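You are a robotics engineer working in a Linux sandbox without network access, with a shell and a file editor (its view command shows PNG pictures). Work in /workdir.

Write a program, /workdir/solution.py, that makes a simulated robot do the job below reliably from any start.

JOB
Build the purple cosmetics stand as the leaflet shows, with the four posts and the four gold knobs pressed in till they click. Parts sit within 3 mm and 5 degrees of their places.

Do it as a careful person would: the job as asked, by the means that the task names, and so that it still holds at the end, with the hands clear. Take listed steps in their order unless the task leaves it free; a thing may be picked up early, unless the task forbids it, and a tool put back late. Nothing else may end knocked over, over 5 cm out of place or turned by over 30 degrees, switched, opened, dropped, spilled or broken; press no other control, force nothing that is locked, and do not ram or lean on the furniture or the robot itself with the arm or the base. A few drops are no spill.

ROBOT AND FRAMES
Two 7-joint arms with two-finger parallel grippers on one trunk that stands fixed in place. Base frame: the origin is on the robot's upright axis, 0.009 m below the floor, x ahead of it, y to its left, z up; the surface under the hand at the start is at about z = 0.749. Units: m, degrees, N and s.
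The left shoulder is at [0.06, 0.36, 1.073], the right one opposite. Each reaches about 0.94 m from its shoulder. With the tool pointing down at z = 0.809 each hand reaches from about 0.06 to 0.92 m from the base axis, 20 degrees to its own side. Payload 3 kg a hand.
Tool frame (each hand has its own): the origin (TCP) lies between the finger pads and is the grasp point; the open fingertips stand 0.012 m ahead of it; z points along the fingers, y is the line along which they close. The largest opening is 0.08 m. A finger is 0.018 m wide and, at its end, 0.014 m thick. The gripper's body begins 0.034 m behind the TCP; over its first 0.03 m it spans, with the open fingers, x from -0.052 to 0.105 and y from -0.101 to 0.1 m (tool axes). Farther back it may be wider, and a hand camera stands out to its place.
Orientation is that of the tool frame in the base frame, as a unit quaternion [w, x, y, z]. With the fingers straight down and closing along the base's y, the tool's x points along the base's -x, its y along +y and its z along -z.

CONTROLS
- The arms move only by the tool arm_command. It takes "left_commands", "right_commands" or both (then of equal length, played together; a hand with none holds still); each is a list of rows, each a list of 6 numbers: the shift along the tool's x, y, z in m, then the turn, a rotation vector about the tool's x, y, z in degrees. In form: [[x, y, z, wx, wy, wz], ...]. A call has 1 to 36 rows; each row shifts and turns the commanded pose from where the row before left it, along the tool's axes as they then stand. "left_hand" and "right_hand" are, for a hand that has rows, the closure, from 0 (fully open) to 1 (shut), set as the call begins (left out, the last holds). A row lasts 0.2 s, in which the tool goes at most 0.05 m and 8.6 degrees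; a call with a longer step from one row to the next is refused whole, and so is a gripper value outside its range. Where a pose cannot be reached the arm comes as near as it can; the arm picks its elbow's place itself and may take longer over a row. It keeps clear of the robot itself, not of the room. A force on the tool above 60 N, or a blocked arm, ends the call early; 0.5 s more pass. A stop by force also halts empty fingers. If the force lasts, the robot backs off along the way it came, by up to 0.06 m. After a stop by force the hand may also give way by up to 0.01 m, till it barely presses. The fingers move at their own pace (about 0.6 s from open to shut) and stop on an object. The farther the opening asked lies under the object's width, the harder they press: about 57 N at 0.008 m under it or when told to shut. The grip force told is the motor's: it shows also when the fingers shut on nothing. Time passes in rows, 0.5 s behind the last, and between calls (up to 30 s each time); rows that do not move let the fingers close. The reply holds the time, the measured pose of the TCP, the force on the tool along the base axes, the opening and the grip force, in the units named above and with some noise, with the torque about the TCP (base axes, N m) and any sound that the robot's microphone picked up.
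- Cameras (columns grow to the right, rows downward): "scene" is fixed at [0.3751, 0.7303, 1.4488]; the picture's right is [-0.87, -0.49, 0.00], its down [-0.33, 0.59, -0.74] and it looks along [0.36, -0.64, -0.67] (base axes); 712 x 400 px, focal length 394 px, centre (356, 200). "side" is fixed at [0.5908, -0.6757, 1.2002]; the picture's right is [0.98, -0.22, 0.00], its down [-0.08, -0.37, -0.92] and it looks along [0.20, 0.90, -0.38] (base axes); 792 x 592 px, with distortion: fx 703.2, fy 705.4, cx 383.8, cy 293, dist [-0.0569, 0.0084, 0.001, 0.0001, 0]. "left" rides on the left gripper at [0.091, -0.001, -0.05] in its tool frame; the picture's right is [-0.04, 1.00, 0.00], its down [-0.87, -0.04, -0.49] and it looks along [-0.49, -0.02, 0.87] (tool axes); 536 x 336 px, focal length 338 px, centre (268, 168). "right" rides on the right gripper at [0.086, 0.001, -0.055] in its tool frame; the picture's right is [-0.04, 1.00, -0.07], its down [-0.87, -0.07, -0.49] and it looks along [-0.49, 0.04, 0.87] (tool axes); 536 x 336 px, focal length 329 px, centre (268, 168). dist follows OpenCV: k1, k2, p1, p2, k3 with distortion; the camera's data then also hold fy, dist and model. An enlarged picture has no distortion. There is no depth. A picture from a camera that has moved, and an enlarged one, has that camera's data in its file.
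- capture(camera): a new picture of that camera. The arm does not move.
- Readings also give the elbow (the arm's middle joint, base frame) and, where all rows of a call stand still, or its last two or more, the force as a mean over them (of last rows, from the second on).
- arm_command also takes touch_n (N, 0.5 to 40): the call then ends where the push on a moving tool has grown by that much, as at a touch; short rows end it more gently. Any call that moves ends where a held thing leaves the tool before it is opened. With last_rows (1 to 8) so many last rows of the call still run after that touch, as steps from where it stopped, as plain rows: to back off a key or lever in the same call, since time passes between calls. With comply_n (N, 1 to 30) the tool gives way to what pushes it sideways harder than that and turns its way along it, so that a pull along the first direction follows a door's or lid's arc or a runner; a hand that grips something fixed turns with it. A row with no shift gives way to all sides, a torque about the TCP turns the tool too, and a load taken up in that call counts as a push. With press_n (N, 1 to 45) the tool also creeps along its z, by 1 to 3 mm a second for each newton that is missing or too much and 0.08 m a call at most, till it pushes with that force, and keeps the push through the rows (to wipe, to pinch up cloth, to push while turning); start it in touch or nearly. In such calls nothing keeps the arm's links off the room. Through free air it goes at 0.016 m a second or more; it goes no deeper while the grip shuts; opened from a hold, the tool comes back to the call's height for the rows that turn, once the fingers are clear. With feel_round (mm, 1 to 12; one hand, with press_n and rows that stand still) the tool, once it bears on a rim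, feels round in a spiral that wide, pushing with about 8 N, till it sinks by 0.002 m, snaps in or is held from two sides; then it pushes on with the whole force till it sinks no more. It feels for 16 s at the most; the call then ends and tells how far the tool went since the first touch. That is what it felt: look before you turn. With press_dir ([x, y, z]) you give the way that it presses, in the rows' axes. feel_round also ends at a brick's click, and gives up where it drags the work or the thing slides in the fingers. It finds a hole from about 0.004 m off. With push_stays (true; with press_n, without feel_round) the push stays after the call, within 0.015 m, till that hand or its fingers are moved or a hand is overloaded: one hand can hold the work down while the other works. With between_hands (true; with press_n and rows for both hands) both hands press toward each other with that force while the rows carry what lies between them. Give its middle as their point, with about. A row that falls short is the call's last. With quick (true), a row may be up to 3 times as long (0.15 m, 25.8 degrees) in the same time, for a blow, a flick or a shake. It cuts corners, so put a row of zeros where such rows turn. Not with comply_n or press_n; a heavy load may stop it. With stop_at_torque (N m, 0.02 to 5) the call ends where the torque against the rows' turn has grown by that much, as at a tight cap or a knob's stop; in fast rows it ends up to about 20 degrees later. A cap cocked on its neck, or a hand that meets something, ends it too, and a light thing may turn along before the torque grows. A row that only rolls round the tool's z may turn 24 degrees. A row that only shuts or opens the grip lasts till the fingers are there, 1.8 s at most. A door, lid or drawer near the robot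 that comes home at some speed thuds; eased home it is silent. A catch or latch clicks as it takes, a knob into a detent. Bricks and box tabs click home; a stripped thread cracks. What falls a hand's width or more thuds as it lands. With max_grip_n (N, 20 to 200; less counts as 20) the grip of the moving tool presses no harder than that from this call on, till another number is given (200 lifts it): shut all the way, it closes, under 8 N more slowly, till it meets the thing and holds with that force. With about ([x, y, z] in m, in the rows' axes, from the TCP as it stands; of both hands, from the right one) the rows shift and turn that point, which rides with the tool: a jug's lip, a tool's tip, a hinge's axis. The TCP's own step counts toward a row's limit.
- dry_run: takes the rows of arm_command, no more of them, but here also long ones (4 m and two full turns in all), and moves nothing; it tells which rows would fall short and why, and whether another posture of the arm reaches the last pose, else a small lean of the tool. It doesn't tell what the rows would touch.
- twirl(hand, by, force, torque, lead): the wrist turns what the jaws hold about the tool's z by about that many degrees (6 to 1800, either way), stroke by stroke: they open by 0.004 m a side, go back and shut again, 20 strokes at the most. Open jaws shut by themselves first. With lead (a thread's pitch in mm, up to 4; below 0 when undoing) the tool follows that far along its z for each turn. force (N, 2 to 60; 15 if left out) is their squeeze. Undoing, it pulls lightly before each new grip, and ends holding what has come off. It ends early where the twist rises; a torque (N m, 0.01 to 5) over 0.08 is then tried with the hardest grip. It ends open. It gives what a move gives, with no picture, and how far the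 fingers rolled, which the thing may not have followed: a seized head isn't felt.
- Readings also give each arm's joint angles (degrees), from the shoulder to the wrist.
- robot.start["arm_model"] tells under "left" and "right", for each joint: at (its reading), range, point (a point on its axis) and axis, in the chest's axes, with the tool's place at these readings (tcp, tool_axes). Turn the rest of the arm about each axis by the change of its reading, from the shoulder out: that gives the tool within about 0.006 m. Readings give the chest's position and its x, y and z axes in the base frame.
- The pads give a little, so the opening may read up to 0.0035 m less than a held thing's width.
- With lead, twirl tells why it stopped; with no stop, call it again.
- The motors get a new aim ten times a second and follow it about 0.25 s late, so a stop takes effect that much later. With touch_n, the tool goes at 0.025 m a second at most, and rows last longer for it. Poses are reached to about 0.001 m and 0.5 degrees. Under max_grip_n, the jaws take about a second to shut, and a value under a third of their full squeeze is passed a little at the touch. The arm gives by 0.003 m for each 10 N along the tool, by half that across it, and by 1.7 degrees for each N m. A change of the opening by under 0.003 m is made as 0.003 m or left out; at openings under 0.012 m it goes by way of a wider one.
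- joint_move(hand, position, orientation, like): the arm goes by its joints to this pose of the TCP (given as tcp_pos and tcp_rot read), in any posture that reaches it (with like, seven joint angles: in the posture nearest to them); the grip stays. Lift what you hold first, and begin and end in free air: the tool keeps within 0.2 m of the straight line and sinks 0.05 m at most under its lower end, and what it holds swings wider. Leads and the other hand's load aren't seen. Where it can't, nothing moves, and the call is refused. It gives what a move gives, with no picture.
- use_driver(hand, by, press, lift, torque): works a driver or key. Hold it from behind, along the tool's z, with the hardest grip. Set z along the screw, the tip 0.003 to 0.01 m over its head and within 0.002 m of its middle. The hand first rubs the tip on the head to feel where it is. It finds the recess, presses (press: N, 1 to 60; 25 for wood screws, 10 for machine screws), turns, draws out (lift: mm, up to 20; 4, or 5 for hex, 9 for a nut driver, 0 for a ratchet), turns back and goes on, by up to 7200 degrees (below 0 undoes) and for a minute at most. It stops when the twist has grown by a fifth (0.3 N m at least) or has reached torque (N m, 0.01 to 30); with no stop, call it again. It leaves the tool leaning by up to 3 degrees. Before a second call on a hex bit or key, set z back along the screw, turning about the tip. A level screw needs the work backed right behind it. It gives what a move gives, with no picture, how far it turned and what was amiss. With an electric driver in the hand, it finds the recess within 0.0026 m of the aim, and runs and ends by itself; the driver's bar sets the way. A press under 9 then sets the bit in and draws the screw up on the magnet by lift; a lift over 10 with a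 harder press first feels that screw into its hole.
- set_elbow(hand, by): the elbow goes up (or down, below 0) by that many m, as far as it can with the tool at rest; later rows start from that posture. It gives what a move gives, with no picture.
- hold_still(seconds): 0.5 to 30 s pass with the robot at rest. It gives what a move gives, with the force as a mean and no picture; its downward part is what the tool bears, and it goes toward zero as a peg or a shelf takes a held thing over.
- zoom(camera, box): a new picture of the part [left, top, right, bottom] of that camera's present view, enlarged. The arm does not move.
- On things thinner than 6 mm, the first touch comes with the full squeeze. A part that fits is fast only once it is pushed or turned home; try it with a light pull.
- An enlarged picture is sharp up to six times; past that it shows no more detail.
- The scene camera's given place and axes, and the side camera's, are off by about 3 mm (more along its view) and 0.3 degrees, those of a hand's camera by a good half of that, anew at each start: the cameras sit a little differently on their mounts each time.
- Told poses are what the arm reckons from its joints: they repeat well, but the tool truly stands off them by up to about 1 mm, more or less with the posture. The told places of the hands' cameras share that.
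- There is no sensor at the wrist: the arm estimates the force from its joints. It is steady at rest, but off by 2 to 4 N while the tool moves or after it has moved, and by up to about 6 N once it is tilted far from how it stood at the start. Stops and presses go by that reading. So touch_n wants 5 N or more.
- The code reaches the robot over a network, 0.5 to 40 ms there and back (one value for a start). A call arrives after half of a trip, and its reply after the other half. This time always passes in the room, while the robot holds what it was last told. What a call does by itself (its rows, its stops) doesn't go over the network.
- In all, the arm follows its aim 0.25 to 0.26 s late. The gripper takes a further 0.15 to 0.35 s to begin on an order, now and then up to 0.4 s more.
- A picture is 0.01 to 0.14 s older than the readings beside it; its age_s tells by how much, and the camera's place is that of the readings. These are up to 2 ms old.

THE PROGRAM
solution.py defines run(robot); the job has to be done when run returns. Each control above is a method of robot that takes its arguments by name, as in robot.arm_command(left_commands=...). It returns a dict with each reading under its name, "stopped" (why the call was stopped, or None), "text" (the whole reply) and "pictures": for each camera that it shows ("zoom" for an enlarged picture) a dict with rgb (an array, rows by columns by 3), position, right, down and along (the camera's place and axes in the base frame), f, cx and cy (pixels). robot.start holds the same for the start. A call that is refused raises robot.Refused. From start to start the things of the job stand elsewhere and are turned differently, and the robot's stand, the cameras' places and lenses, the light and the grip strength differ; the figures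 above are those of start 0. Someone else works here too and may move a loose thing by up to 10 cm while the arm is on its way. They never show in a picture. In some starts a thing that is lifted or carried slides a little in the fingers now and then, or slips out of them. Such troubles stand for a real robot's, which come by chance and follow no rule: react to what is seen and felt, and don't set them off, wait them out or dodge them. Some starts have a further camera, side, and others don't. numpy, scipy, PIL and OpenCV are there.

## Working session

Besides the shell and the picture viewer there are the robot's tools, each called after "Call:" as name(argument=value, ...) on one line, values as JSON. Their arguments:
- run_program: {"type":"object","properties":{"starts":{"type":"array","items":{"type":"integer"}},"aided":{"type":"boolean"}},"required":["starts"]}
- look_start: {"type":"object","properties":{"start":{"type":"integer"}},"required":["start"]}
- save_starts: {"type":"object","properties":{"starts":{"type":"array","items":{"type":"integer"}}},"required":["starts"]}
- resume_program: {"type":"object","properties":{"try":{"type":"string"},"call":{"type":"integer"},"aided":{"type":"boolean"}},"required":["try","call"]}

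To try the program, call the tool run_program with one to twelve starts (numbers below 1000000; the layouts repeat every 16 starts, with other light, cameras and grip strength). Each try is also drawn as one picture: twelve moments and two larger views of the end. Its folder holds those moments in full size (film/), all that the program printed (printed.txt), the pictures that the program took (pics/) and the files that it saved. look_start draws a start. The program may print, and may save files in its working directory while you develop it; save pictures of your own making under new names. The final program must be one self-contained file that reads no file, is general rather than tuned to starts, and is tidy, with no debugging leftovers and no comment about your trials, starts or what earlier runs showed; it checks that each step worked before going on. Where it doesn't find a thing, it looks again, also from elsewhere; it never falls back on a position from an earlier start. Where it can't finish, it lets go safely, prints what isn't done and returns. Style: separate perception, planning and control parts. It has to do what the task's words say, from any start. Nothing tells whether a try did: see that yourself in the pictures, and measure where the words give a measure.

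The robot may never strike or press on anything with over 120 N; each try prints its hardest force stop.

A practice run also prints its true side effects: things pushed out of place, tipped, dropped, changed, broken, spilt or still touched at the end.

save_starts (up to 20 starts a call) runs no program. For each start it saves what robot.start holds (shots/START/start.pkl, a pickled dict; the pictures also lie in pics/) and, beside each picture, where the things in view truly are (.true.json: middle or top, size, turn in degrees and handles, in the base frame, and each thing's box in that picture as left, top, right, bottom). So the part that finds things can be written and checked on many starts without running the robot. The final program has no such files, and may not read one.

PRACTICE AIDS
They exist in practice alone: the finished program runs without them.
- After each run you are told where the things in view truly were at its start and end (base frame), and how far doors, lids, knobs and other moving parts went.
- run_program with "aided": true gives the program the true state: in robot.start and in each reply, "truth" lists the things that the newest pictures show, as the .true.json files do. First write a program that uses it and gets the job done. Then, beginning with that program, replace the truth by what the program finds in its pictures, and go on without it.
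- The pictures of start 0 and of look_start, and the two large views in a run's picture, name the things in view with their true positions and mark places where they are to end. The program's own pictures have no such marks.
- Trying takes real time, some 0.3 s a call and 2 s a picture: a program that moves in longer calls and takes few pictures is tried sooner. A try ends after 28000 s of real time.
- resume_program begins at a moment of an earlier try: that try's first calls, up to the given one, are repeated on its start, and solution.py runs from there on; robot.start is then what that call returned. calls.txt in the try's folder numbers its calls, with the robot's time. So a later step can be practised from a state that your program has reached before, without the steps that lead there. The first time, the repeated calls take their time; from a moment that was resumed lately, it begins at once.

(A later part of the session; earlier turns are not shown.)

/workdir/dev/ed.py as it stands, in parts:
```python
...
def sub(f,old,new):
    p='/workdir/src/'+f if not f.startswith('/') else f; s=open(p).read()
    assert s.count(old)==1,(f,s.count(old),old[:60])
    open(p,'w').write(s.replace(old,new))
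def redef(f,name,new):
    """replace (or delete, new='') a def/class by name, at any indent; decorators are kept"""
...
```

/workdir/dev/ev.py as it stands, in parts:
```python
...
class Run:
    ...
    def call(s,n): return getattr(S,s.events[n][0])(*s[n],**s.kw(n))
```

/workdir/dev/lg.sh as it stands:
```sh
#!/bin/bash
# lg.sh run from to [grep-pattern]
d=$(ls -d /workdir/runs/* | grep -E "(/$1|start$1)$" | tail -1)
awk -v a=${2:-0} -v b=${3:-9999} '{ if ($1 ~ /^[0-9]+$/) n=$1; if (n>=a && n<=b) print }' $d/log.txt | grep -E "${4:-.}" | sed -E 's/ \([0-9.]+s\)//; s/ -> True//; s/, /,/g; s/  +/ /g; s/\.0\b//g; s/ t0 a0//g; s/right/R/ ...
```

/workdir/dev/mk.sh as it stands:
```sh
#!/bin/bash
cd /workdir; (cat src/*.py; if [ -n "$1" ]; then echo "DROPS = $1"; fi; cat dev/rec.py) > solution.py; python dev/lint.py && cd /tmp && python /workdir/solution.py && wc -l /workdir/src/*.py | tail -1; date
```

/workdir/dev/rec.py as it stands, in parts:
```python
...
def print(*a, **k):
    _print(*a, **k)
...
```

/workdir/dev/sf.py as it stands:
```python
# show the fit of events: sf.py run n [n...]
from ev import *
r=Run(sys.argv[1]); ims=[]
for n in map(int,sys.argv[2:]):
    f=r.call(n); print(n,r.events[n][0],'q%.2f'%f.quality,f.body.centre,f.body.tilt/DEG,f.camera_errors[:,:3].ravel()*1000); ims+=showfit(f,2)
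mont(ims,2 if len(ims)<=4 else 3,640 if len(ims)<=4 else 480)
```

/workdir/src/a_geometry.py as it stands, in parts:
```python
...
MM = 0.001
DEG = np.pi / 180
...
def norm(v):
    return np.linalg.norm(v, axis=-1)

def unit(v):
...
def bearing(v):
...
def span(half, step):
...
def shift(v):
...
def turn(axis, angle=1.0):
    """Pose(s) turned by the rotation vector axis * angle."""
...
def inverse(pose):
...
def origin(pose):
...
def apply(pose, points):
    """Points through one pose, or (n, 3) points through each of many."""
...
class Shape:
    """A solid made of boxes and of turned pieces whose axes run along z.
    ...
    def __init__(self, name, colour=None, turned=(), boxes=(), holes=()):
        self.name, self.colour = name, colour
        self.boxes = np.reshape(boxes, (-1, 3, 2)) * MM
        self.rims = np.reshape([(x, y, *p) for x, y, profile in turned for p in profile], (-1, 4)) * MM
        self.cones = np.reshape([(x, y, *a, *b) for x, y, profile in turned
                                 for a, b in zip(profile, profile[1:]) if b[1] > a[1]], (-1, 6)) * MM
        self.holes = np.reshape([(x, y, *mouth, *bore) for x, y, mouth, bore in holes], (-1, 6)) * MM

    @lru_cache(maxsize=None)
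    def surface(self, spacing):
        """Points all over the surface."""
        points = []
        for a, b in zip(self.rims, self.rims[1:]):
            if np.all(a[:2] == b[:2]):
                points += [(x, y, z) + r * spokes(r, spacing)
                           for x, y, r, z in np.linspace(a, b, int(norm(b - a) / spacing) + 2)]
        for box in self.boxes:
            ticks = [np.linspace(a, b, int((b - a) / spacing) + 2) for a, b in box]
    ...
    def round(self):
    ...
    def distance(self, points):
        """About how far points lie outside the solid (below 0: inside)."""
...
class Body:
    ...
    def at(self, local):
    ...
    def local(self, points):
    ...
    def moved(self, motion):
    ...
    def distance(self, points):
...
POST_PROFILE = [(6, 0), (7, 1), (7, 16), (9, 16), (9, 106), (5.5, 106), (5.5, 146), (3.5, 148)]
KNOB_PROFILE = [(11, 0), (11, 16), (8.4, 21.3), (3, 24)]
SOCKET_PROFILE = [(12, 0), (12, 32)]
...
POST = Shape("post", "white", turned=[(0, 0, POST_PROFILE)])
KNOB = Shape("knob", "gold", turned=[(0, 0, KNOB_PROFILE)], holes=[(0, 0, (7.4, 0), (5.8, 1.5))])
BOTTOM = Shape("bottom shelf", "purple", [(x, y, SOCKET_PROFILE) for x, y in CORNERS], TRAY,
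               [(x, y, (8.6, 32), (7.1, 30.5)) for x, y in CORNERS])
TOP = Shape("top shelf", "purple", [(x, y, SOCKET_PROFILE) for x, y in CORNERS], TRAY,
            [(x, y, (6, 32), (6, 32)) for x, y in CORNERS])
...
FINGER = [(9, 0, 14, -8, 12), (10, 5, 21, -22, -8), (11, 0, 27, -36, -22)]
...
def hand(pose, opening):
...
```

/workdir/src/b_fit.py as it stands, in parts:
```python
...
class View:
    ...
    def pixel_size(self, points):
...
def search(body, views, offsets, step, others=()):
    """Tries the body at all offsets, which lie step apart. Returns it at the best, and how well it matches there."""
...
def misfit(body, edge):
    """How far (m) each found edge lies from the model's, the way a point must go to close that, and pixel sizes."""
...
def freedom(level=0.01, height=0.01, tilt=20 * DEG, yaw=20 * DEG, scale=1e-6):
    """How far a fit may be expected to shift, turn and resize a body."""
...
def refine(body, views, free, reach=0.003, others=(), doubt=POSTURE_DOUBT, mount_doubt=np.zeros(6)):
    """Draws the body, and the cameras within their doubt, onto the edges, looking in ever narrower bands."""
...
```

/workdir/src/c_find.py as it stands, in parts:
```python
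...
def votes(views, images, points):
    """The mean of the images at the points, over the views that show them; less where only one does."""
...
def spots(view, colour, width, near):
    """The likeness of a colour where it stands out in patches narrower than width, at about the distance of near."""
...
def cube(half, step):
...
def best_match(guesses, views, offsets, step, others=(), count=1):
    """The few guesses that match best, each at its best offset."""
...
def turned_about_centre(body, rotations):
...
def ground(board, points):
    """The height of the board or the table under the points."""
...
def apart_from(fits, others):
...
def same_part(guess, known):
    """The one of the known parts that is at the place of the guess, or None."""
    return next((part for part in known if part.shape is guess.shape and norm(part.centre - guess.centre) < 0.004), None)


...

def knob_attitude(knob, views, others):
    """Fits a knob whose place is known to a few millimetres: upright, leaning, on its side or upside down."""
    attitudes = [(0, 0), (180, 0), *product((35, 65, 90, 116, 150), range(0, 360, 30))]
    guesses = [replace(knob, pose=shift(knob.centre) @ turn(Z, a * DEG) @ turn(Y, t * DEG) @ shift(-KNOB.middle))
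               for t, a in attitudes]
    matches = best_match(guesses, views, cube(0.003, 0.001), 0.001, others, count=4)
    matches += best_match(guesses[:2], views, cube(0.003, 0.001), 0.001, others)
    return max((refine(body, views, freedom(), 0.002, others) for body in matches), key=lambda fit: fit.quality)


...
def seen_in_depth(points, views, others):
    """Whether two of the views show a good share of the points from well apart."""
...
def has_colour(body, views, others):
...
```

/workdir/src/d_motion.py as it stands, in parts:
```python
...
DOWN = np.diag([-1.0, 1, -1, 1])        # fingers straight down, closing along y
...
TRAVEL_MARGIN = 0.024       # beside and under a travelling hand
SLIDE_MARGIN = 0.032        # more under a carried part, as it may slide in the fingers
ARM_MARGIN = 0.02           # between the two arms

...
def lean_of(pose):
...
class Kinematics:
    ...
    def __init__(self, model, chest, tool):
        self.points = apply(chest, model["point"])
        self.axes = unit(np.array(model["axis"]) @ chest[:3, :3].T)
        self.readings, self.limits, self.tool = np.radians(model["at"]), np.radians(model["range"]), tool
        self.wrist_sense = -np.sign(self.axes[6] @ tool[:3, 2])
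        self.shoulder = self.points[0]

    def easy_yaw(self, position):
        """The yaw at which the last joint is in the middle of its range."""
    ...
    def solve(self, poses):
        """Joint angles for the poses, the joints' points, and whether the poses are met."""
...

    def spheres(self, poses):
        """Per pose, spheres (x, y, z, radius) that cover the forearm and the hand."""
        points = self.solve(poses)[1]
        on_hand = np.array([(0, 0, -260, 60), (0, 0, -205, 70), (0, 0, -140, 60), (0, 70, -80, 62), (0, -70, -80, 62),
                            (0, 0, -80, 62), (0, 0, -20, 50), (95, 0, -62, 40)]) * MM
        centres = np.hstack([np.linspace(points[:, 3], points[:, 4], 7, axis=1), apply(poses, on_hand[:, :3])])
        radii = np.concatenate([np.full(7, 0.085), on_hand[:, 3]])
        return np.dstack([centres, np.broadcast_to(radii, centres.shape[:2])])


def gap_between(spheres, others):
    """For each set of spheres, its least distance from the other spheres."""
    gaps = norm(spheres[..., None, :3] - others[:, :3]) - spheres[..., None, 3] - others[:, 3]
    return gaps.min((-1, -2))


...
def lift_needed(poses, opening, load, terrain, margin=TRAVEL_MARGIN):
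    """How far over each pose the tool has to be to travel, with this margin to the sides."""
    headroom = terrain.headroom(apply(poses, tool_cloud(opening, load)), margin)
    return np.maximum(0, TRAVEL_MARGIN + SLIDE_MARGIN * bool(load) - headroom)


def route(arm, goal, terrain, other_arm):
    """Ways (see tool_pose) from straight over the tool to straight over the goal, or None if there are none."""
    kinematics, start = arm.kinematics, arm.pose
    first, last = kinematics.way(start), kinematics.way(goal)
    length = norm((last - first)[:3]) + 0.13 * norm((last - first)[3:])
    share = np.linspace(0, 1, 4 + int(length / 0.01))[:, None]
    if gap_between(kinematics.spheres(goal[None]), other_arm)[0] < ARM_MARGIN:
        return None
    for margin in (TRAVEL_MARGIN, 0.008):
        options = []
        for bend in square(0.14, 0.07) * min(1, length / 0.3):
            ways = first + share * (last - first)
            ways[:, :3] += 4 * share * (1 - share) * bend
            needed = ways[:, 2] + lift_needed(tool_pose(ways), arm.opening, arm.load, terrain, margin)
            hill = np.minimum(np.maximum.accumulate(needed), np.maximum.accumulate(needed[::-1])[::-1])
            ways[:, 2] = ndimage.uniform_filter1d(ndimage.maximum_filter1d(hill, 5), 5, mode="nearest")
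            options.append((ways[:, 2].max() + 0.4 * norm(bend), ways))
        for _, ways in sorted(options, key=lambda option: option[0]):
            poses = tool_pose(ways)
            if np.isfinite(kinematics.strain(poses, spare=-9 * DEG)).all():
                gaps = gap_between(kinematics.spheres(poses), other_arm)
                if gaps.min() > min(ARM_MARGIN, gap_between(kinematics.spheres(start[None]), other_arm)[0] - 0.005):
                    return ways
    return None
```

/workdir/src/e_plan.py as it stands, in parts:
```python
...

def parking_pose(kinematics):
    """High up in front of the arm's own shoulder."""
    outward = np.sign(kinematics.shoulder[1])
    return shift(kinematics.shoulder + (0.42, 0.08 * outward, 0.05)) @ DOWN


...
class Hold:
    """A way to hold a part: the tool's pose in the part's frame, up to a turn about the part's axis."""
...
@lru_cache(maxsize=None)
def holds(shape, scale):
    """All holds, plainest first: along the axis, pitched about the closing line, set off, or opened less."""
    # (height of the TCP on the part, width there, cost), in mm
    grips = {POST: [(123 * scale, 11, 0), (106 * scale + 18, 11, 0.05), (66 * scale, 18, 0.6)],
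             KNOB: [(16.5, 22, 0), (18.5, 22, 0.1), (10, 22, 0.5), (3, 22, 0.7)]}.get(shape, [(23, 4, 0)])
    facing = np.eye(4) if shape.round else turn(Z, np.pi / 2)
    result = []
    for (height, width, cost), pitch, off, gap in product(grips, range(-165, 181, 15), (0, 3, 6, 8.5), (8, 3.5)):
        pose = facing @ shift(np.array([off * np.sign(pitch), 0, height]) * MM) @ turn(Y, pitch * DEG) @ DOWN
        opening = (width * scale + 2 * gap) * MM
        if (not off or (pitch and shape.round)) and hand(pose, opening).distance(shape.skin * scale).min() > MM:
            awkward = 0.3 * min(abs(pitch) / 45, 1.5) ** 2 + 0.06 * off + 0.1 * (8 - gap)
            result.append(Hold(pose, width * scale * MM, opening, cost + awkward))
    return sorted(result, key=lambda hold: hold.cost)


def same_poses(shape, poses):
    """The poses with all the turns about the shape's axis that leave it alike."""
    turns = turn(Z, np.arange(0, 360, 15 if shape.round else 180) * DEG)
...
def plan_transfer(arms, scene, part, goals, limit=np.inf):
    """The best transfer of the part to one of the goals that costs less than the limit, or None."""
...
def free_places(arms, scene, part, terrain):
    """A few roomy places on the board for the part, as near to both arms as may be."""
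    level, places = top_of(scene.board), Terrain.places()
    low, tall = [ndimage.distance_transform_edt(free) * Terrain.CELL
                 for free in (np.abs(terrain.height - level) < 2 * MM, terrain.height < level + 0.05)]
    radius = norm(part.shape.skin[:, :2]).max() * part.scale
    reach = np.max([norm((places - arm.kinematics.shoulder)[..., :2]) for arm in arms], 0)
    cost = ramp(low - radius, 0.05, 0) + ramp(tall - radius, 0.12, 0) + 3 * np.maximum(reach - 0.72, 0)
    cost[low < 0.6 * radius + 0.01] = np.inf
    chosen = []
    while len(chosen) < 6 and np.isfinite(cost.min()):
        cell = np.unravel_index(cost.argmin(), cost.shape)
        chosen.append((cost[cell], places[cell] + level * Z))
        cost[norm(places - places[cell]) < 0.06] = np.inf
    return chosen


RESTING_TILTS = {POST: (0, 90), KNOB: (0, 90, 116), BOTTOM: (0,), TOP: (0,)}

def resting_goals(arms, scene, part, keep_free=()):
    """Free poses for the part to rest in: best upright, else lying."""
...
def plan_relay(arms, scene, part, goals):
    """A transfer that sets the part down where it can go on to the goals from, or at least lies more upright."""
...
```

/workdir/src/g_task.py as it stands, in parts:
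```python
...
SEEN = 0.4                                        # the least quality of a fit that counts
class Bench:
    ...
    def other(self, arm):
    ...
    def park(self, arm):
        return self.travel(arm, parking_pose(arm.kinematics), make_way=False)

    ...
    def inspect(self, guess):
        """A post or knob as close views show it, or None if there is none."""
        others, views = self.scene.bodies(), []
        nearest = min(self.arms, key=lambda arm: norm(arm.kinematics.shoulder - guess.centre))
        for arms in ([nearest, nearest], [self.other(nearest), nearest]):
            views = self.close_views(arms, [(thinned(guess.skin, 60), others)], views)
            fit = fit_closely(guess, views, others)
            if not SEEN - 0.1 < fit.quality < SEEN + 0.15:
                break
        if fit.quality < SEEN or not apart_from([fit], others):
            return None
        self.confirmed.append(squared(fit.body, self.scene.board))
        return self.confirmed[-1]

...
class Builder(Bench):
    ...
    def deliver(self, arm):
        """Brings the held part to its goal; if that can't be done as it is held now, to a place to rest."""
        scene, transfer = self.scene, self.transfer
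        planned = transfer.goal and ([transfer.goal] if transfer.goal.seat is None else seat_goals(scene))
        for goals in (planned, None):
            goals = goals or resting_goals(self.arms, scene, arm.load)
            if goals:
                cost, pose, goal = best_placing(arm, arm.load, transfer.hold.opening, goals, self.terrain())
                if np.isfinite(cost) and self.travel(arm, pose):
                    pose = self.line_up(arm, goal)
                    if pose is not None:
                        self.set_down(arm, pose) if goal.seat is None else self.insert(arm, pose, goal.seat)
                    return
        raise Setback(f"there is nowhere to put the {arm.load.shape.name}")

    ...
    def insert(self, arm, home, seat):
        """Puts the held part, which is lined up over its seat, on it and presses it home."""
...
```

View /workdir/runs/022_start1/film.png

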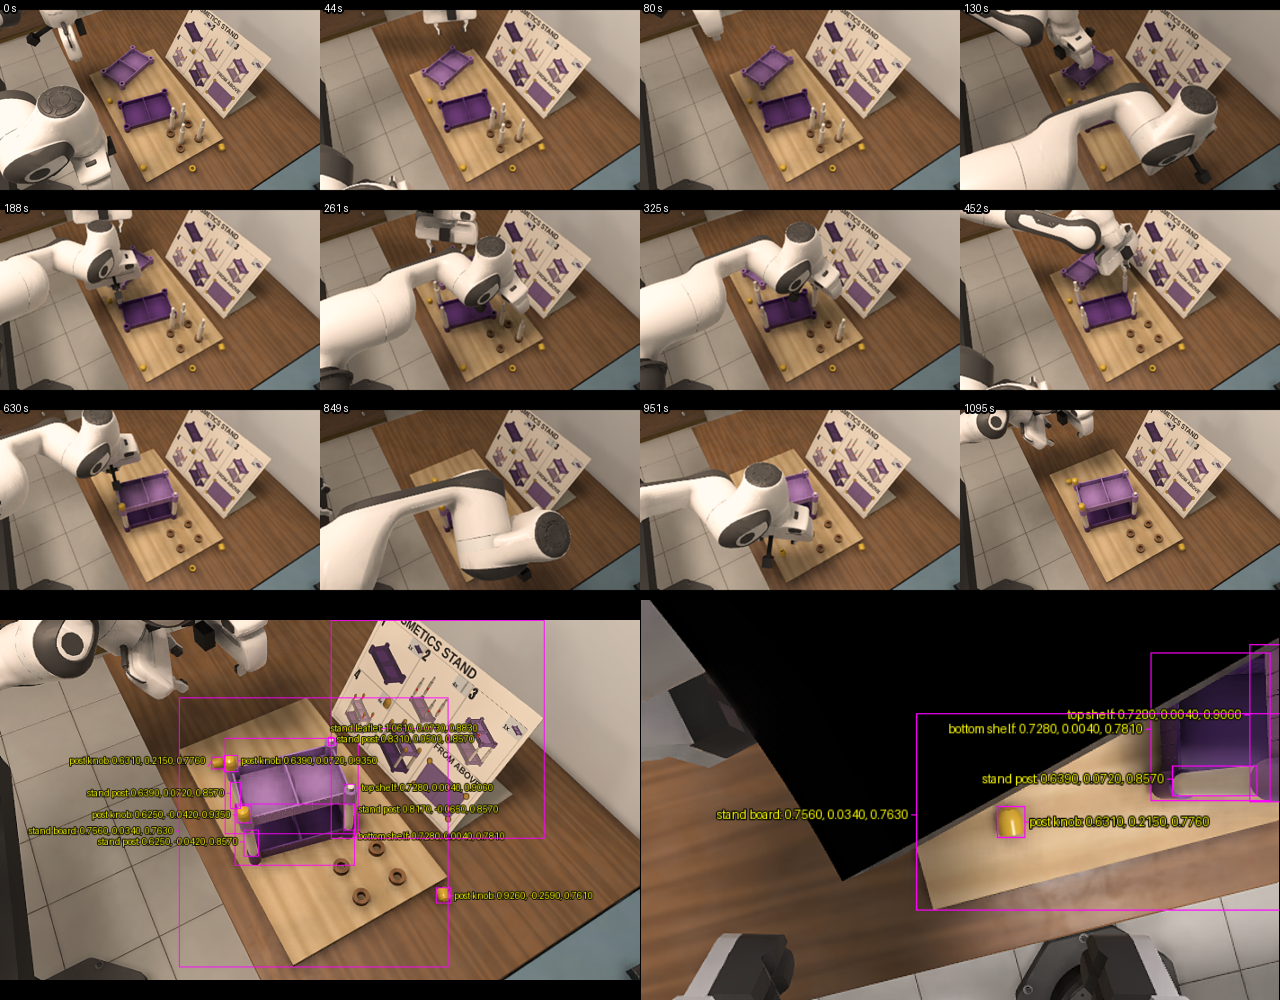

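```bash
cd /workdir && W=190 dev/lg.sh 1 494 516; W=220 dev/lg.sh 1 405 411; W=220 dev/lg.sh 1 453 456; cd dev; python sf.py 1 8 83 90
```

```text
 494 1040.3 . set_elbow L [0.4791,0.4398,1.1234] F [-0.6,-1.2,1.4] w 0.0799 0 [14.2,-25.2,-22.1,134.8,-9.7,69,-2.6] OOR
 494 1040.3 travel L P[480,440,1123] l0 y-0
 495 1047.2 travel R P[627.7,216,781.8] l30 y-180
 495 1047.2 travel R P[627.7,216,781.8] l30 y-180
 495 1047.2 line_up R
 497 1054.2 travel L P[711.9,283,1023.1] l14.7 y-137.8
 498 1054.2 #117 fit_in_hand knob@[630.1,216.3,830.6] t90.2 a0.1 P[627.9,216,836.9] l29.8 y-179.8 -> Fit(q0.75 n[141,129] knob@[630.9,216,831.5] t90.3 a-0.8)
 500 1058.9 lower R P[627,215.9,794.2] l30.1 y-179 -> 0.0007
 503 1064.2 travel L P[710.3,147.5,982] l14.7 y142.2
 504 1064.2 #118 fit_in_hand knob@[630.4,216.4,789.5] t89.9 a0 P[627.3,216.3,794.4] l30.1 y-179 -> Fit(q0.62 n[142,121,126] knob@[629.9,216.1,788.7] t89.6 a0.1)
 504 1064.2 -> P[627.4,216.2,781.5] l29.7 y-179.1
 504 1064.2 set_down R P[627.4,216.2,781.5] l29.7 y-179.1
 506 1067 lower R P[627.4,216.2,780.5] l29.7 y-179.1 -> 0.0013
 509 1073.3 survey 
 510 1075.1 travel R P[474.5,-74.2,1190.4] l13.9 y19.1 -> False
 510 1075.1 travel R P[486.5,-193.6,1190.4] l13.9 y19.1 -> False
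 510 1075.1 travel R P[466.3,-90.9,1190.4] l13.9 y-0.9 -> False
 510 1075.1 travel R P[375.4,13.5,1105] l27.9 y19 -> False
 510 1075.1 travel R P[540.6,-283.2,1190.4] l13.9 y39.1 -> False
 510 1075.1 travel R P[602.1,-231.6,1101.2] l13.9 y39.1 -> False
 512 1085.9 . arm_command L [0.7035,0.2597,1.0235] F [2,1.8,1.5] w 0.0799 0 {'stopped': 'stopped in row 17 (L hand): the force on the tool passed its limit '}
 512 1085.9 PRINT Setback: the L arm was stopped in row 17 (L hand): the force on the tool passed its limit at 68 N (the readings are from after the stop) (hand on the other arm); the comman
 512 1085.9 survey 
 513 1088.8 . arm_command R [0.6019,0.2199,1.0083] F [1.1,0.4,0.2] w 0.0799 0.1 OOR
 514 1089.5 . arm_command R [0.6019,0.2201,1.0084] F [1.2,0.5,-0.3] w 0.0799 0 OOR
 514 1089.5 PRINT Setback: the R hand did not get where it was sent.
 514 1089.5 travel L P[480,440,1123] l0 y-0 -> False
 515 1092.8 . arm_command R [0.6013,0.2194,1.0114] F [2.3,0.1,-2.2] w 0.0799 0.1 OOR
 516 1094.6 cpu 216.836943001
 405 772.9 . arm_command R [0.8275,-0.2917,0.7646] F [-0.36,0.81,-1.4] w 0.0216 21 
 406 773.6 . arm_command R [0.8275,-0.2917,0.7646] F [-0.35,0.82,-1.41] w 0.0216 20.8 
 407 775.4 deliver R
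 408 778.1 travel R P[672.1,-187.6,778.8] l0 y120
 408 778.1 line_up R
 410 780.6 travel L P[694.6,-35.7,998.5] l28.5 y-97.5
 411 780.6 #91 fit_in_hand knob@[669.2,-184.1,837.2] t90.2 a-59.7 P[671.4,-188.1,839.8] l0.2 y120.3 -> Fit(q0.37 n[175,178] knob@[670.7,-188.2,825] t90.3 a-59.5)
 411 780.6 PRINT Setback: the knob is not to be made out in the hand.
 453 911.9 deliver R
 455 918.1 . set_elbow L [0.4788,0.4403,1.1248] F [2,-1,1.3] w 0.0799 0.1 [9.4,-24.7,-17.9,134.8,-8,68.8,-3.9] OOR
 455 918.1 travel L P[480,440,1123] l0 y-0
 456 920.3 . arm_command R [0.6111,-0.1411,0.8426] F [1.8,3.2,-2.1] w 0 15.9 {'stopped': 'stopped in row 8 (R hand): the held thing L the tool; the comma'}
 456 920.3 PRINT Setback: the knob slipped out of the R hand.
8 fit_closely q0.78 [ 0.7837 -0.2868  0.7715] 0.10361586846622195 [-0.0097 -0.1168 -0.1034 -0.0618 -0.1264 -0.067 ]
83 fit_closely q0.60 [ 0.9252 -0.2585  0.763 ] 65.45419313633283 [ 0.0122  0.0017 -0.032  -0.0066 -0.029  -0.0035]
90 track q0.80 [ 0.8262 -0.287   0.7618] 89.5881976971412 [ 0.0011  0.0705 -0.1023]
```

View /tmp/m.png

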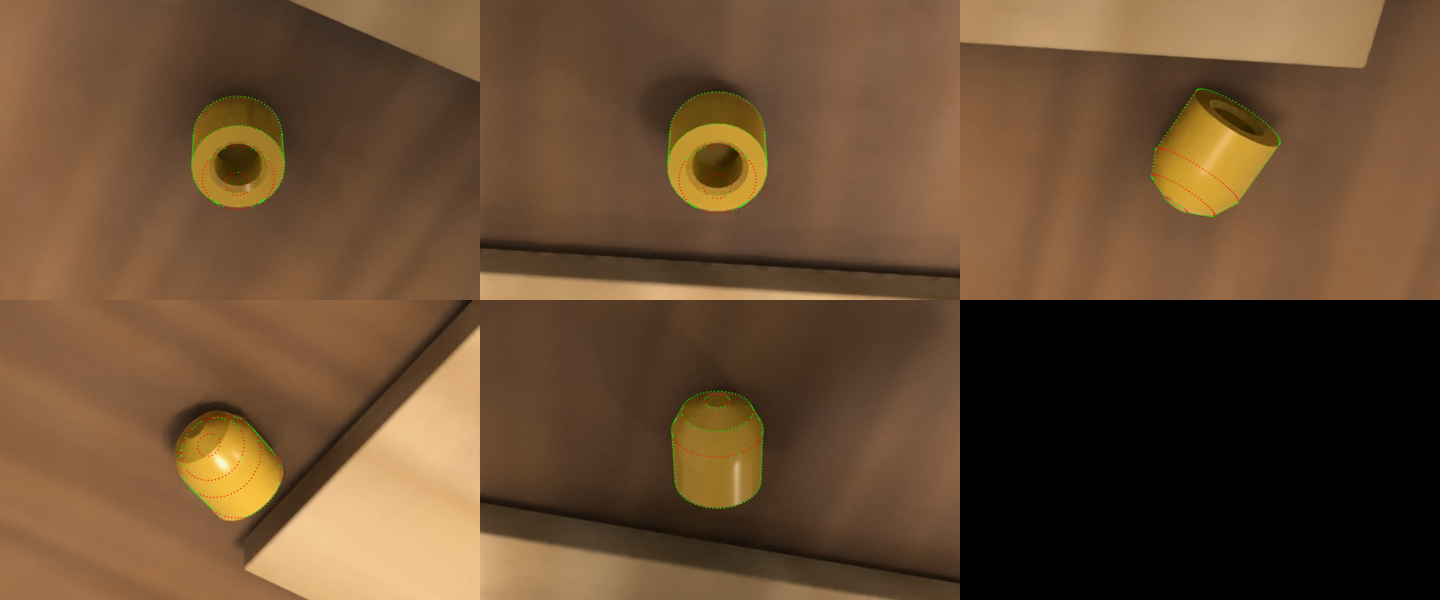

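```bash
cd /workdir/dev && cat > /tmp/a.py <<'EOF'
import sys; sys.path.insert(0,'/workdir/dev')
from ev import *
r=Run('1'); fits=[r.call(n) for n in (6,7,9,82,97,107,109)]
for r1,z1,r2,z2,r3 in [(11,16,8.4,21.3,3),(11,16,8.25,21,3),(11,16,8.5,21,3),(11,16,8,21,3),(11,15,8.5,21,3),(11,17,8.5,21,3),(11,14,8.5,21,3),(11,16,8.8,21,3.3),(11,16,9,20.5,3)]:
    K=Shape("knob","gold",turned=[(0,0,[(11,0),(r1,z1),(r2,z2),(r3,24)])],holes=[(0,0,(7.4,0),(5.8,1.5))]); out=[];e2=[]
    for f in fits:
        g=refine(replace(f.body,shape=K),f.views,freedom(),.001); out.append(g.quality)
        for e in g.edges:
            err=misfit(g.body,e)[0]; e2+=list(np.minimum(abs(err[(e.strength>.6)&(e.local[:,2]>.012)]),.0005))
    print(r1,z1,r2,z2,r3,np.round(out,2),'%.3f'%(np.mean(e2)*1000))
EOF
python /tmp/a.py; python sf.py 1 91 117 118;  W=200 ./lg.sh 12 0 999 'fit_in_hand' | sed -E 's/P\[[^>]*>//' | cut -c1-150
```

```text
11 16 8.4 21.3 3 [0.81 0.79 0.77 0.71 0.78 0.79 0.78] 0.104
11 16 8.25 21 3 [0.8  0.81 0.76 0.71 0.79 0.79 0.78] 0.111
11 16 8.5 21 3 [0.81 0.8  0.73 0.71 0.79 0.8  0.79] 0.075
11 16 8 21 3 [0.7  0.72 0.72 0.7  0.78 0.78 0.73] 0.176
11 15 8.5 21 3 [0.85 0.81 0.7  0.68 0.77 0.76 0.76] 0.119
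11 17 8.5 21 3 [0.73 0.74 0.69 0.66 0.76 0.73 0.74] 0.130
11 14 8.5 21 3 [0.83 0.82 0.68 0.62 0.76 0.72 0.73] 0.120
11 16 8.8 21 3.3 [0.71 0.71 0.7  0.71 0.78 0.79 0.77] 0.151
11 16 9 20.5 3 [0.7  0.66 0.71 0.7  0.78 0.79 0.74] 0.152
91 fit_in_hand q0.37 [ 0.6707 -0.1882  0.825 ] 90.34659243164498 [ 0.0034  0.0027 -0.0002  0.004  -0.0019  0.    ]
117 fit_in_hand q0.75 [0.6309 0.216  0.8315] 90.26296109100379 [-0.0143  0.0434 -0.0147  0.0379 -0.0289 -0.0054]
118 fit_in_hand q0.62 [0.6299 0.2161 0.7887] 89.55586365793835 [ 0.0105  0.0344 -0.0074  0.0313 -0.0461 -0.0103  0.0021  0.0254  0.0031]
 68 178 #15 fit_in_hand post@[652.4,-48.7,927.3] t0.2 a127  Fit(q0.84 n[148,114] post@[652.1,-49.5,927] t0.3 a106.3)
 72 182.8 #17 fit_in_hand post@[651.6,-48.1,885.6] t0.1 a-50.2  Fit(q0.87 n[153,114] post@[651.9,-48.5,885.6] t0.1 a-11.9)
 96 217.7 #23 fit_in_hand post@[710.3,-264.3,928.6] t0.1 a29.3  Fit(q0.82 n[150,108] post@[710.5,-264.7,928.4] t0.3 a82.6)
 99 221.9 #25 fit_in_hand post@[711,-264.9,885.3] t0.2 a136.9  Fit(q0.81 n[159,130] post@[710.3,-265.2,885.5] t0.2 a168.4)
 125 256.6 #31 fit_in_hand post@[762.3,-78.6,926.8] t0.2 a172.2  Fit(q0.78 n[145,126] post@[762.2,-78.5,926.5] t0.3 a86.1)
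 130 262.5 #33 fit_in_hand post@[763.1,-79.3,885.3] t0.1 a-59.2  Fit(q0.86 n[150,126] post@[763.1,-79.5,885.5] t0.1 a-64.6)
 152 295.8 #39 fit_in_hand post@[601.3,-232.4,927.9] t0.1 a-60.5  Fit(q0.87 n[145,108] post@[601.1,-232.6,928.6] t0.2 a29.3)
 158 302.6 #41 fit_in_hand post@[598.9,-233.4,884.9] t0.2 a29.3  Fit(q0.89 n[151,111] post@[598.9,-232.9,884.8] t0.2 a23.5)
 187 351.9 #47 fit_in_hand top shelf@[681,-156.3,1005.8] t0.1 a-106  Fit(q0.72 n[0,413] top shelf@[680.2,-155.2,1005] t0.3 a-105.8)
 194 360.4 #49 fit_in_hand top shelf@[680.8,-156.4,960.4] t0.3 a-105.8  Fit(q0.85 n[0,162] top shelf@[681.7,-156.7,960.5] t0.3 a-106.1)
 229 421.2 #55 fit_in_hand knob@[599.9,-231.8,1001.3] t0.2 a-44.9  Fit(q0.67 n[116,18,42,23] knob@[599.4,-232.6,1001] t0.3 a-5.6)
 240 437 #57 fit_in_hand knob@[600.3,-233.6,957.6] t0.3 a-5.6  Fit(q0.69 n[121,40,17,19] knob@[599.9,-234,957.4] t0.5 a-8.3)
 273 493.1 #63 fit_in_hand knob@[653.4,-46.9,1000.5] t0.2 a39.4  Fit(q0.69 n[36,68] knob@[653.9,-46,1000] t0.2 a96.6)
 277 498 #65 fit_in_hand knob@[653.2,-48.6,957.5] t0.3 a-121.5  Fit(q0.71 n[44,77] knob@[653.1,-48.1,957.8] t0.4 a-128.5)
 320 565.5 #73 fit_in_hand knob@[764.3,-77.3,1000.9] t0.1 a-60.9  Fit(q0.56 n[77,60] knob@[764.1,-78.3,1001.4] t0.3 a-83.1)
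 326 572.4 #75 fit_in_hand knob@[764.6,-78.6,956.9] t0.1 a148.8  Fit(q0.61 n[87,81] knob@[764.2,-78.7,957.1] t0.1 a95.7)
 352 608.6 #81 fit_in_hand knob@[713.1,-262.1,999.7] t0.2 a73.1  Fit(q0.54 n[80,63] knob@[712.9,-263.1,998.6] t0.1 a1.9)
 356 613.5 #83 fit_in_hand knob@[712.4,-263.7,957.1] t0.1 a-76.2  Fit(q0.60 n[94,80] knob@[712.1,-264,957.3] t0.2 a-85.7)
```

View /tmp/m.png

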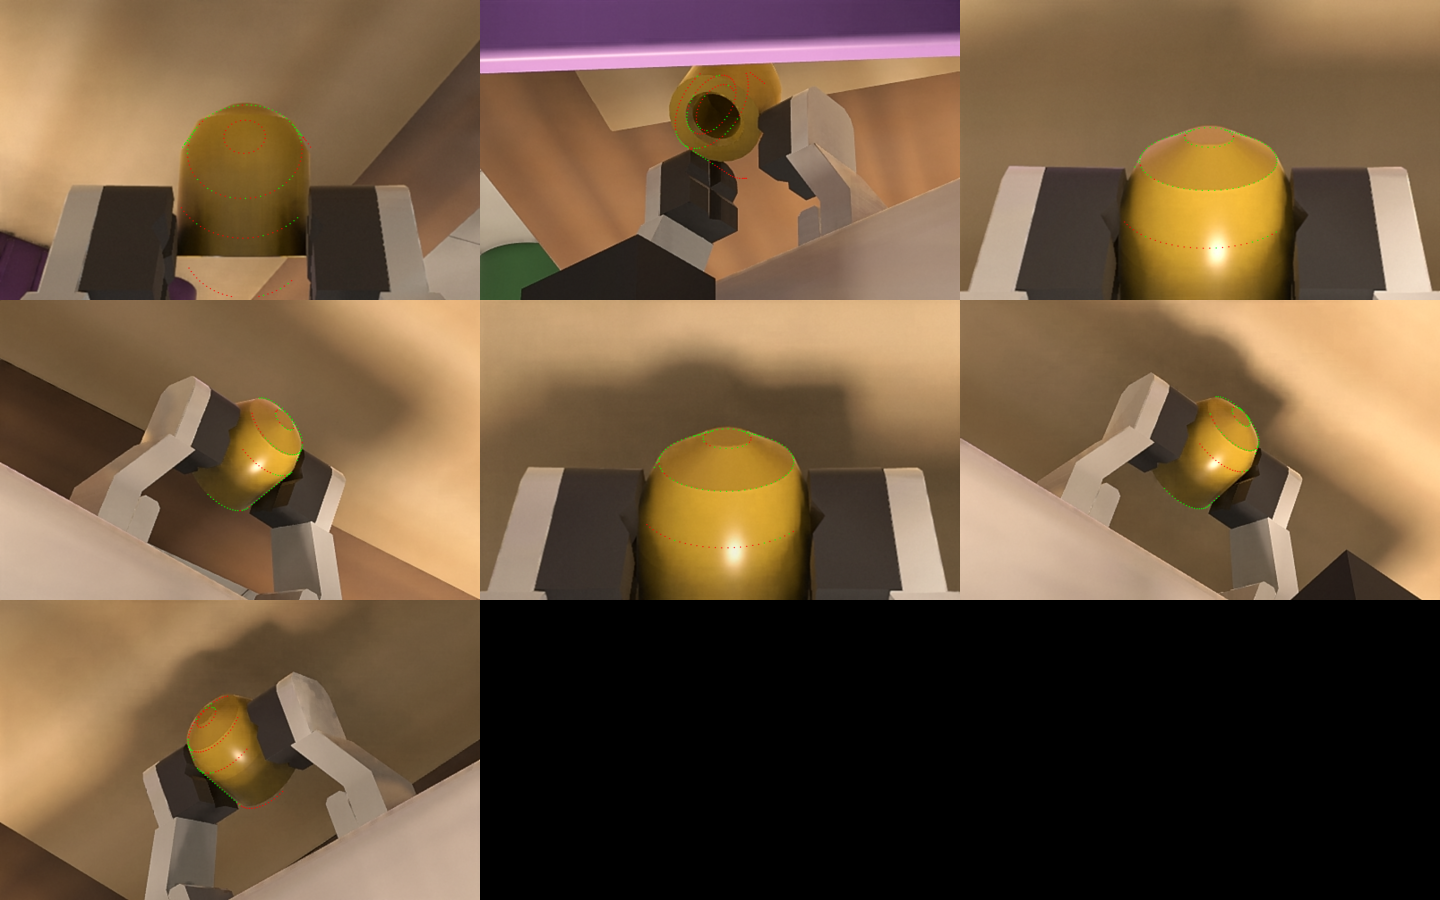

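```bash
cd /workdir/dev && W=150 ./lg.sh 1 36 53 'travel|insp'; cat > /tmp/a.py <<'EOF'
import sys; sys.path.insert(0,'/workdir/dev')
from ev import *
r=Run('1')
for n in (6,7,8,9,33,81,83):
    g,views,o=r[n]; print(n,[(round(bearing(v.eye-g.centre)/DEG),round(np.arcsin(unit(v.eye-g.centre)[2])/DEG),round(norm(v.eye-g.centre)*1000)) for v in views])
EOF
python /tmp/a.py
```

```text
 37 93.9 travel R P[674.1,-398.7,1101.2] l13.9 y59.1
 38 93.9 inspect knob@[602.9,112.6,776.8]
 39 100.5 travel L P[547,114,989.1] l3.5 y2.2
 41 108.2 travel L P[655.8,130.3,989.1] l3.5 y-157.8
 42 108.2 inspect knob@[624.2,-213.3,776.8]
 43 112.3 travel R P[604.4,-259.5,992.6] l0.4 y59.1
 45 118.2 travel R P[594.2,-173.1,992.6] l0.4 y-60.9
 46 118.2 inspect knob@[783.9,-286.4,770] t0 a-136.6
 47 122.1 travel R P[753.8,-246.2,985.8] l0.4 y-60.9
 49 129.6 travel R P[798.4,-334.5,985.8] l0.4 y99.1
 50 129.6 inspect knob@[925.5,-253.7,762.4]
 52 137.6 travel R P[766.1,-202,1034.1] l13.9 y-20.9
6 [(-180, 63, 307), (20, 62, 301)]
7 [(-120, 63, 311), (119, 62, 300)]
8 [(120, 62, 301), (-80, 62, 300)]
9 [(-124, 53, 342), (160, 48, 400)]
33 [(-140, 49, 406), (160, 34, 402)]
81 [(-120, 62, 405), (140, 48, 402)]
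83 [(130, 60, 406), (-140, 48, 401)]
```

```bash
cd /workdir && cat > /tmp/e.py <<'EOF'
import sys; sys.path.insert(0,'/workdir/dev')
from ed import *
A,B,C,D,E,F,G='a_geometry.py b_fit.py c_find.py d_motion.py e_plan.py f_control.py g_task.py'.split()
sub(A,'(8.4, 21.3)','(8.5, 21)')
redef(C,'knob_attitude','''
def rests(part, board, others):
    """Whether a part bears on something, and neither floats nor sinks in."""
    points = part.at(part.shape.surface(2.5 * MM))
    gap = min(np.min(points[:, 2] - ground(board, points)), *[body.distance(points).min() for body in others])
    return abs(gap) < 0.003
''')
redef(C,'fit_closely','''
def fit_closely(part, views, board, others):
    """Fits a loose post or knob in close views, whichever way round it lies."""
    if part.shape is KNOB:
        images = [cv2.GaussianBlur(spots(view, "gold", 0.04, part.centre), (0, 0), 0.006 / view.pixel_size(part.centre))
                  for view in views]
        places = part.centre + cube(0.02, 0.002)
        centres = places[votes(views, images, places).argmax()], search(part, views, cube(0.009, 0.003), 0.003)[0].centre
        attitudes = [(0, 0), (180, 0), *product((50, 90, 116, 151), range(0, 360, 24))]
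        guesses = [replace(part, pose=shift(centre) @ turn(Z, yaw * DEG) @ turn(Y, tilt * DEG) @ shift(-KNOB.middle))
                   for tilt, yaw in attitudes for centre in centres]
        matches = [match for group, count in ((guesses[:2], 1), (guesses[2:4], 1), (guesses[4:], 8))
                   for match in best_match(group, views, cube(0.006, 0.002), 0.002, others, count)]
    else:
        part, _ = search(part, views, cube(0.009, 0.003), 0.003, others)
        matches = [search(body, views, span(0.02, 0.002)[:, None] * part.axis, 0.002, others)[0]
                   for body in turned_about_centre(part, np.outer([0, np.pi], part.pose[:3, 1]))]
    return max((refine(body, views, freedom(), 0.003, others) for body in matches),
               key=lambda fit: fit.quality + 0.15 * rests(fit.body, board, others))
''')
sub(C,'norm(part.centre - guess.centre) < 0.004','norm(part.centre - guess.centre) < 0.008')

sub(D,'''SLIDE_MARGIN = 0.032        # more under a carried part, as it may slide in the fingers
''','''SLIDE_MARGIN = {POST: 0.032, KNOB: 0.008, BOTTOM: 0.02, TOP: 0.02}      # more under a load, which may slide down
''')
sub(D,'SLIDE_MARGIN * bool(load)','(SLIDE_MARGIN[load.shape] if load else 0)')
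sub(D,'''        self.shoulder = self.points[0]
''','''        self.shoulder = self.points[0]
        self.parking = shift(self.shoulder + (0.42, 0.08 * np.sign(self.shoulder[1]), 0.05)) @ DOWN
''')
redef(D,'spheres','''
    def envelope(self, poses):
        """Per pose, the space of the forearm and the hand, and that which they need to rise to parking height.

        It is given as upright capsules: (x, y, z) of the lower end, radius, length.
        """
        points = self.solve(poses)[1]
        on_hand = np.array([(0, 0, -260, 60), (0, 0, -205, 70), (0, 0, -140, 60), (0, 70, -80, 62), (0, -70, -80, 62),
                            (0, 0, -80, 62), (0, 0, -20, 50), (95, 0, -62, 40)]) * MM
        centres = np.hstack([np.linspace(points[:, 3], points[:, 4], 7, axis=1), apply(poses, on_hand[:, :3])])
        radii = np.concatenate([np.full(7, 0.09), on_hand[:, 3]])
        lengths = np.maximum(0, origin(self.parking - poses)[:, 2:])
        return np.dstack([centres, *np.broadcast_arrays(radii, lengths)])
''')
redef(D,'gap_between','''
def gap_between(envelopes, other):
    """For each envelope, its least distance from the other one."""
    apart = envelopes[..., None, :3] - other[:, :3]
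    apart[..., 2] -= np.clip(apart[..., 2], -envelopes[..., None, 4], other[:, 4])
    return (norm(apart) - envelopes[..., None, 3] - other[:, 3]).min((-1, -2))
''')
sub(D,'''                gaps = gap_between(kinematics.spheres(poses), other_arm)
                if gaps.min() > min(ARM_MARGIN, gap_between(kinematics.spheres(start[None]), other_arm)[0] - 0.005):
''','''                gaps = gap_between(kinematics.envelope(np.concatenate([[start], poses])), other_arm)
                if np.all(gaps > np.minimum(np.maximum.accumulate(gaps), ARM_MARGIN) - 0.005):
''')
redef(E,'parking_pose','')
for f in (D,E,F,G):
    s=open('/workdir/src/'+f).read().replace('.spheres','.envelope').replace('def spheres','def envelope').replace('parking_pose(arm.kinematics)','arm.kinematics.parking'); open('/workdir/src/'+f,'w').write(s)
sub(E,'''@lru_cache(maxsize=None)
def holds(''','''def side_holds(scale, width, first, last, heights, cost):
    """(Pose, width, cost) of the grips on a round stretch of a part, given in mm, that have enough of it in the pads."""
    axis = np.arange(first + 0.25, last, 0.5)[:, None] * Z * MM * scale
    half_width, _, _, back, tip = np.array(FINGER[0]) * MM
    for height, pitch, off in product(heights, range(-165, 181, 15), (0, 3, 6, 8.5)):
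        pose = shift(np.array([off * np.sign(pitch), 0, height]) * MM) @ turn(Y, pitch * DEG) @ DOWN
        x, _, z = apply(inverse(pose), axis).T
        length = 0.5 * np.sum((np.abs(x) < half_width) & (z > back) & (z < tip))
        if length > 6 and (pitch or not off):
            slant = 0.3 * min(abs(pitch) / 45, 1.2) ** 2
            yield pose, width * MM * scale, cost + slant + 0.06 * off + 0.1 * max(0, 11 - length)


@lru_cache(maxsize=None)
def holds(''')
redef(E,'holds','''
def holds(shape, scale):
    """All holds, plainest first. A shelf is held by its divider; a lying knob can also be held by its ends."""
    if shape is POST:
        grips = [*side_holds(scale, 11, 106, 146, [106 * scale + 16, 106 * scale + 19], 0),
                 *side_holds(scale, 18, 16, 106, [66 * scale], 0.6)]
    elif shape is KNOB:
        grips = [*side_holds(scale, 22, 0, 16, [16, 18, 13, 10, 7, 3], 0),
                 *[(shift(KNOB.middle * scale) @ turn(X, side) @ shift(-off * MM * Z), 0.024 * scale, 0.9 + 0.06 * off)
                   for side in (np.pi / 2, -np.pi / 2) for off in (3.5, 7)]]
    else:
        grips = [(turn(Z, np.pi / 2) @ shift(0.023 * Z) @ turn(Y, pitch * DEG) @ DOWN, 0.004 * scale, abs(pitch) / 200)
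                 for pitch in range(-45, 46, 15)]
    result = [Hold(pose, width, width + 2 * gap * MM, cost + 0.1 * (8 - gap))
              for (pose, width, cost), gap in product(grips, (8, 3.5))]
    return sorted((hold for hold in result if hand(hold.pose, hold.opening).distance(shape.skin * scale).min() > MM),
                  key=lambda hold: hold.cost)
''')
sub(E,'''    """A few roomy places on the board for the part, as near to both arms as may be."""''','''    """A few roomy places on the board for the part, as near to it and to both arms as may be."""''')
sub(E,'''    cost[low < 0.6 * radius + 0.01] = np.inf''','''    cost += 2.5 * norm((places - part.centre)[..., :2])
    cost[low < 0.6 * radius + 0.01] = np.inf''')
sub(E,'KNOB: (0, 90, 116)','KNOB: (0, 90)')
sub(G,'fit = fit_closely(guess, views, others)\n            if not SEEN - 0.1 < fit.quality < SEEN + 0.15:','fit = fit_closely(guess, views, self.scene.board, others)\n            if not SEEN - 0.1 < fit.quality < SEEN + 0.22 and seen_in_depth(guess.skin, views, others):')
sub(G,'if fit.quality < SEEN or not apart_from([fit], others):','if fit.quality < SEEN or not apart_from([fit], others) or not has_colour(fit.body, views, others):')
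sub(G,'resting_goals(self.arms, scene, arm.load)','resting_goals(self.arms, scene, arm.load.moved(arm.pose))')
EOF
python /tmp/e.py; dev/mk.sh; cd dev; cat > /tmp/a.py <<'EOF'
import sys; sys.path.insert(0,'/workdir/dev')
from ev import *
import time
r=Run('022_start1'); board=r[3][1].board
for n,(name,_,_) in enumerate(r.events):
    if name=='fit_closely':
        g,v,o=r[n]; t=time.time(); f=fit_closely(g,v,board,o); print(n,'q%.2f'%f.quality,(f.body.centre*1000).round(),round(f.body.tilt/DEG),round(bearing(f.body.axis)/DEG),rests(f.body,board,o),has_colour(f.body,v,o),'%.1fs'%(time.time()-t))
def d(t): return t and 'c%.2f %s hold%s pitch%.0f w%.0f op%.0f lean%.0f goal %s tilt %.0f'%(t.cost,t.arm.side,(origin(t.hold.pose)*1000).round(1),lean_of(t.hold.pose)/DEG,t.hold.width*1000,t.hold.opening*1000,lean_of(t.grasp)/DEG,(origin(t.goal.pose)*1000).round(),replace(t.part,pose=t.goal.pose).tilt/DEG)
for n in (88,112,114):
    arms,scene,part,goals=r[n]
    for k in range(4):
        t0=time.time(); t=plan_transfer(arms,scene,part,goals) or plan_relay(arms,scene,part,goals); print(n,d(t),'%.1fs'%(time.time()-t0))
        if not t or t.goal.seat: break
        p=replace(part,pose=t.goal.pose); scene.loose[scene.loose.index(part)]=p; part=p
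EOF
python /tmp/a.py
```

```text
unused {'PATIENCE'}
 1986 total
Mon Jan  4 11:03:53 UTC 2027
6 q0.81 [603. 113. 777.] 0 9 True True 1.6s
7 q0.80 [ 624. -213.  777.] 0 105 True True 1.6s
8 q0.82 [ 784. -287.  763.] 180 -139 True True 1.6s
9 q0.73 [ 926. -259.  762.] 90 -106 True True 1.7s
33 q0.74 [ 926. -259.  762.] 90 -106 True True 1.7s
34 q0.73 [ 926. -259.  762.] 90 -106 True True 3.3s
81 q0.81 [ 826. -287.  762.] 90 -71 True True 1.7s
82 q0.83 [ 826. -287.  762.] 90 -71 True True 3.3s
83 q0.80 [ 926. -259.  762.] 90 -106 True True 1.8s
94 q0.78 [639.  72. 936.] 0 131 True False 1.5s
95 q0.27 [658.  53. 774.] 85 -28 True False 1.5s
96 q0.27 [660.  33. 783.] 150 173 True False 2.8s
97 q0.79 [ 670. -181.  777.] 150 -90 True True 1.8s
107 q0.80 [ 643. -163.  778.] 150 -87 True True 1.8s
108 q0.78 [ 926. -259.  762.] 90 -106 True True 1.8s
109 q0.79 [ 926. -259.  761.] 90 -106 True True 3.3s
88 c6.43 right hold[ 3.  0. 13.] pitch90 w23 op39 lean0 goal [ 659. -178.  776.] tilt 90 23.4s
88 c1.72 right hold[-6.  0. 16.] pitch60 w23 op39 lean30 goal [817. -65. 923.] tilt 0 3.0s
112 None 17.9s
114 c6.40 right hold[-6.  0. 10.] pitch105 w23 op39 lean45 goal [ 680. -182.  776.] tilt 90 24.2s
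114 c2.02 left hold[-6.  0. 16.] pitch60 w23 op39 lean30 goal [830.  49. 923.] tilt 0 3.6s
```

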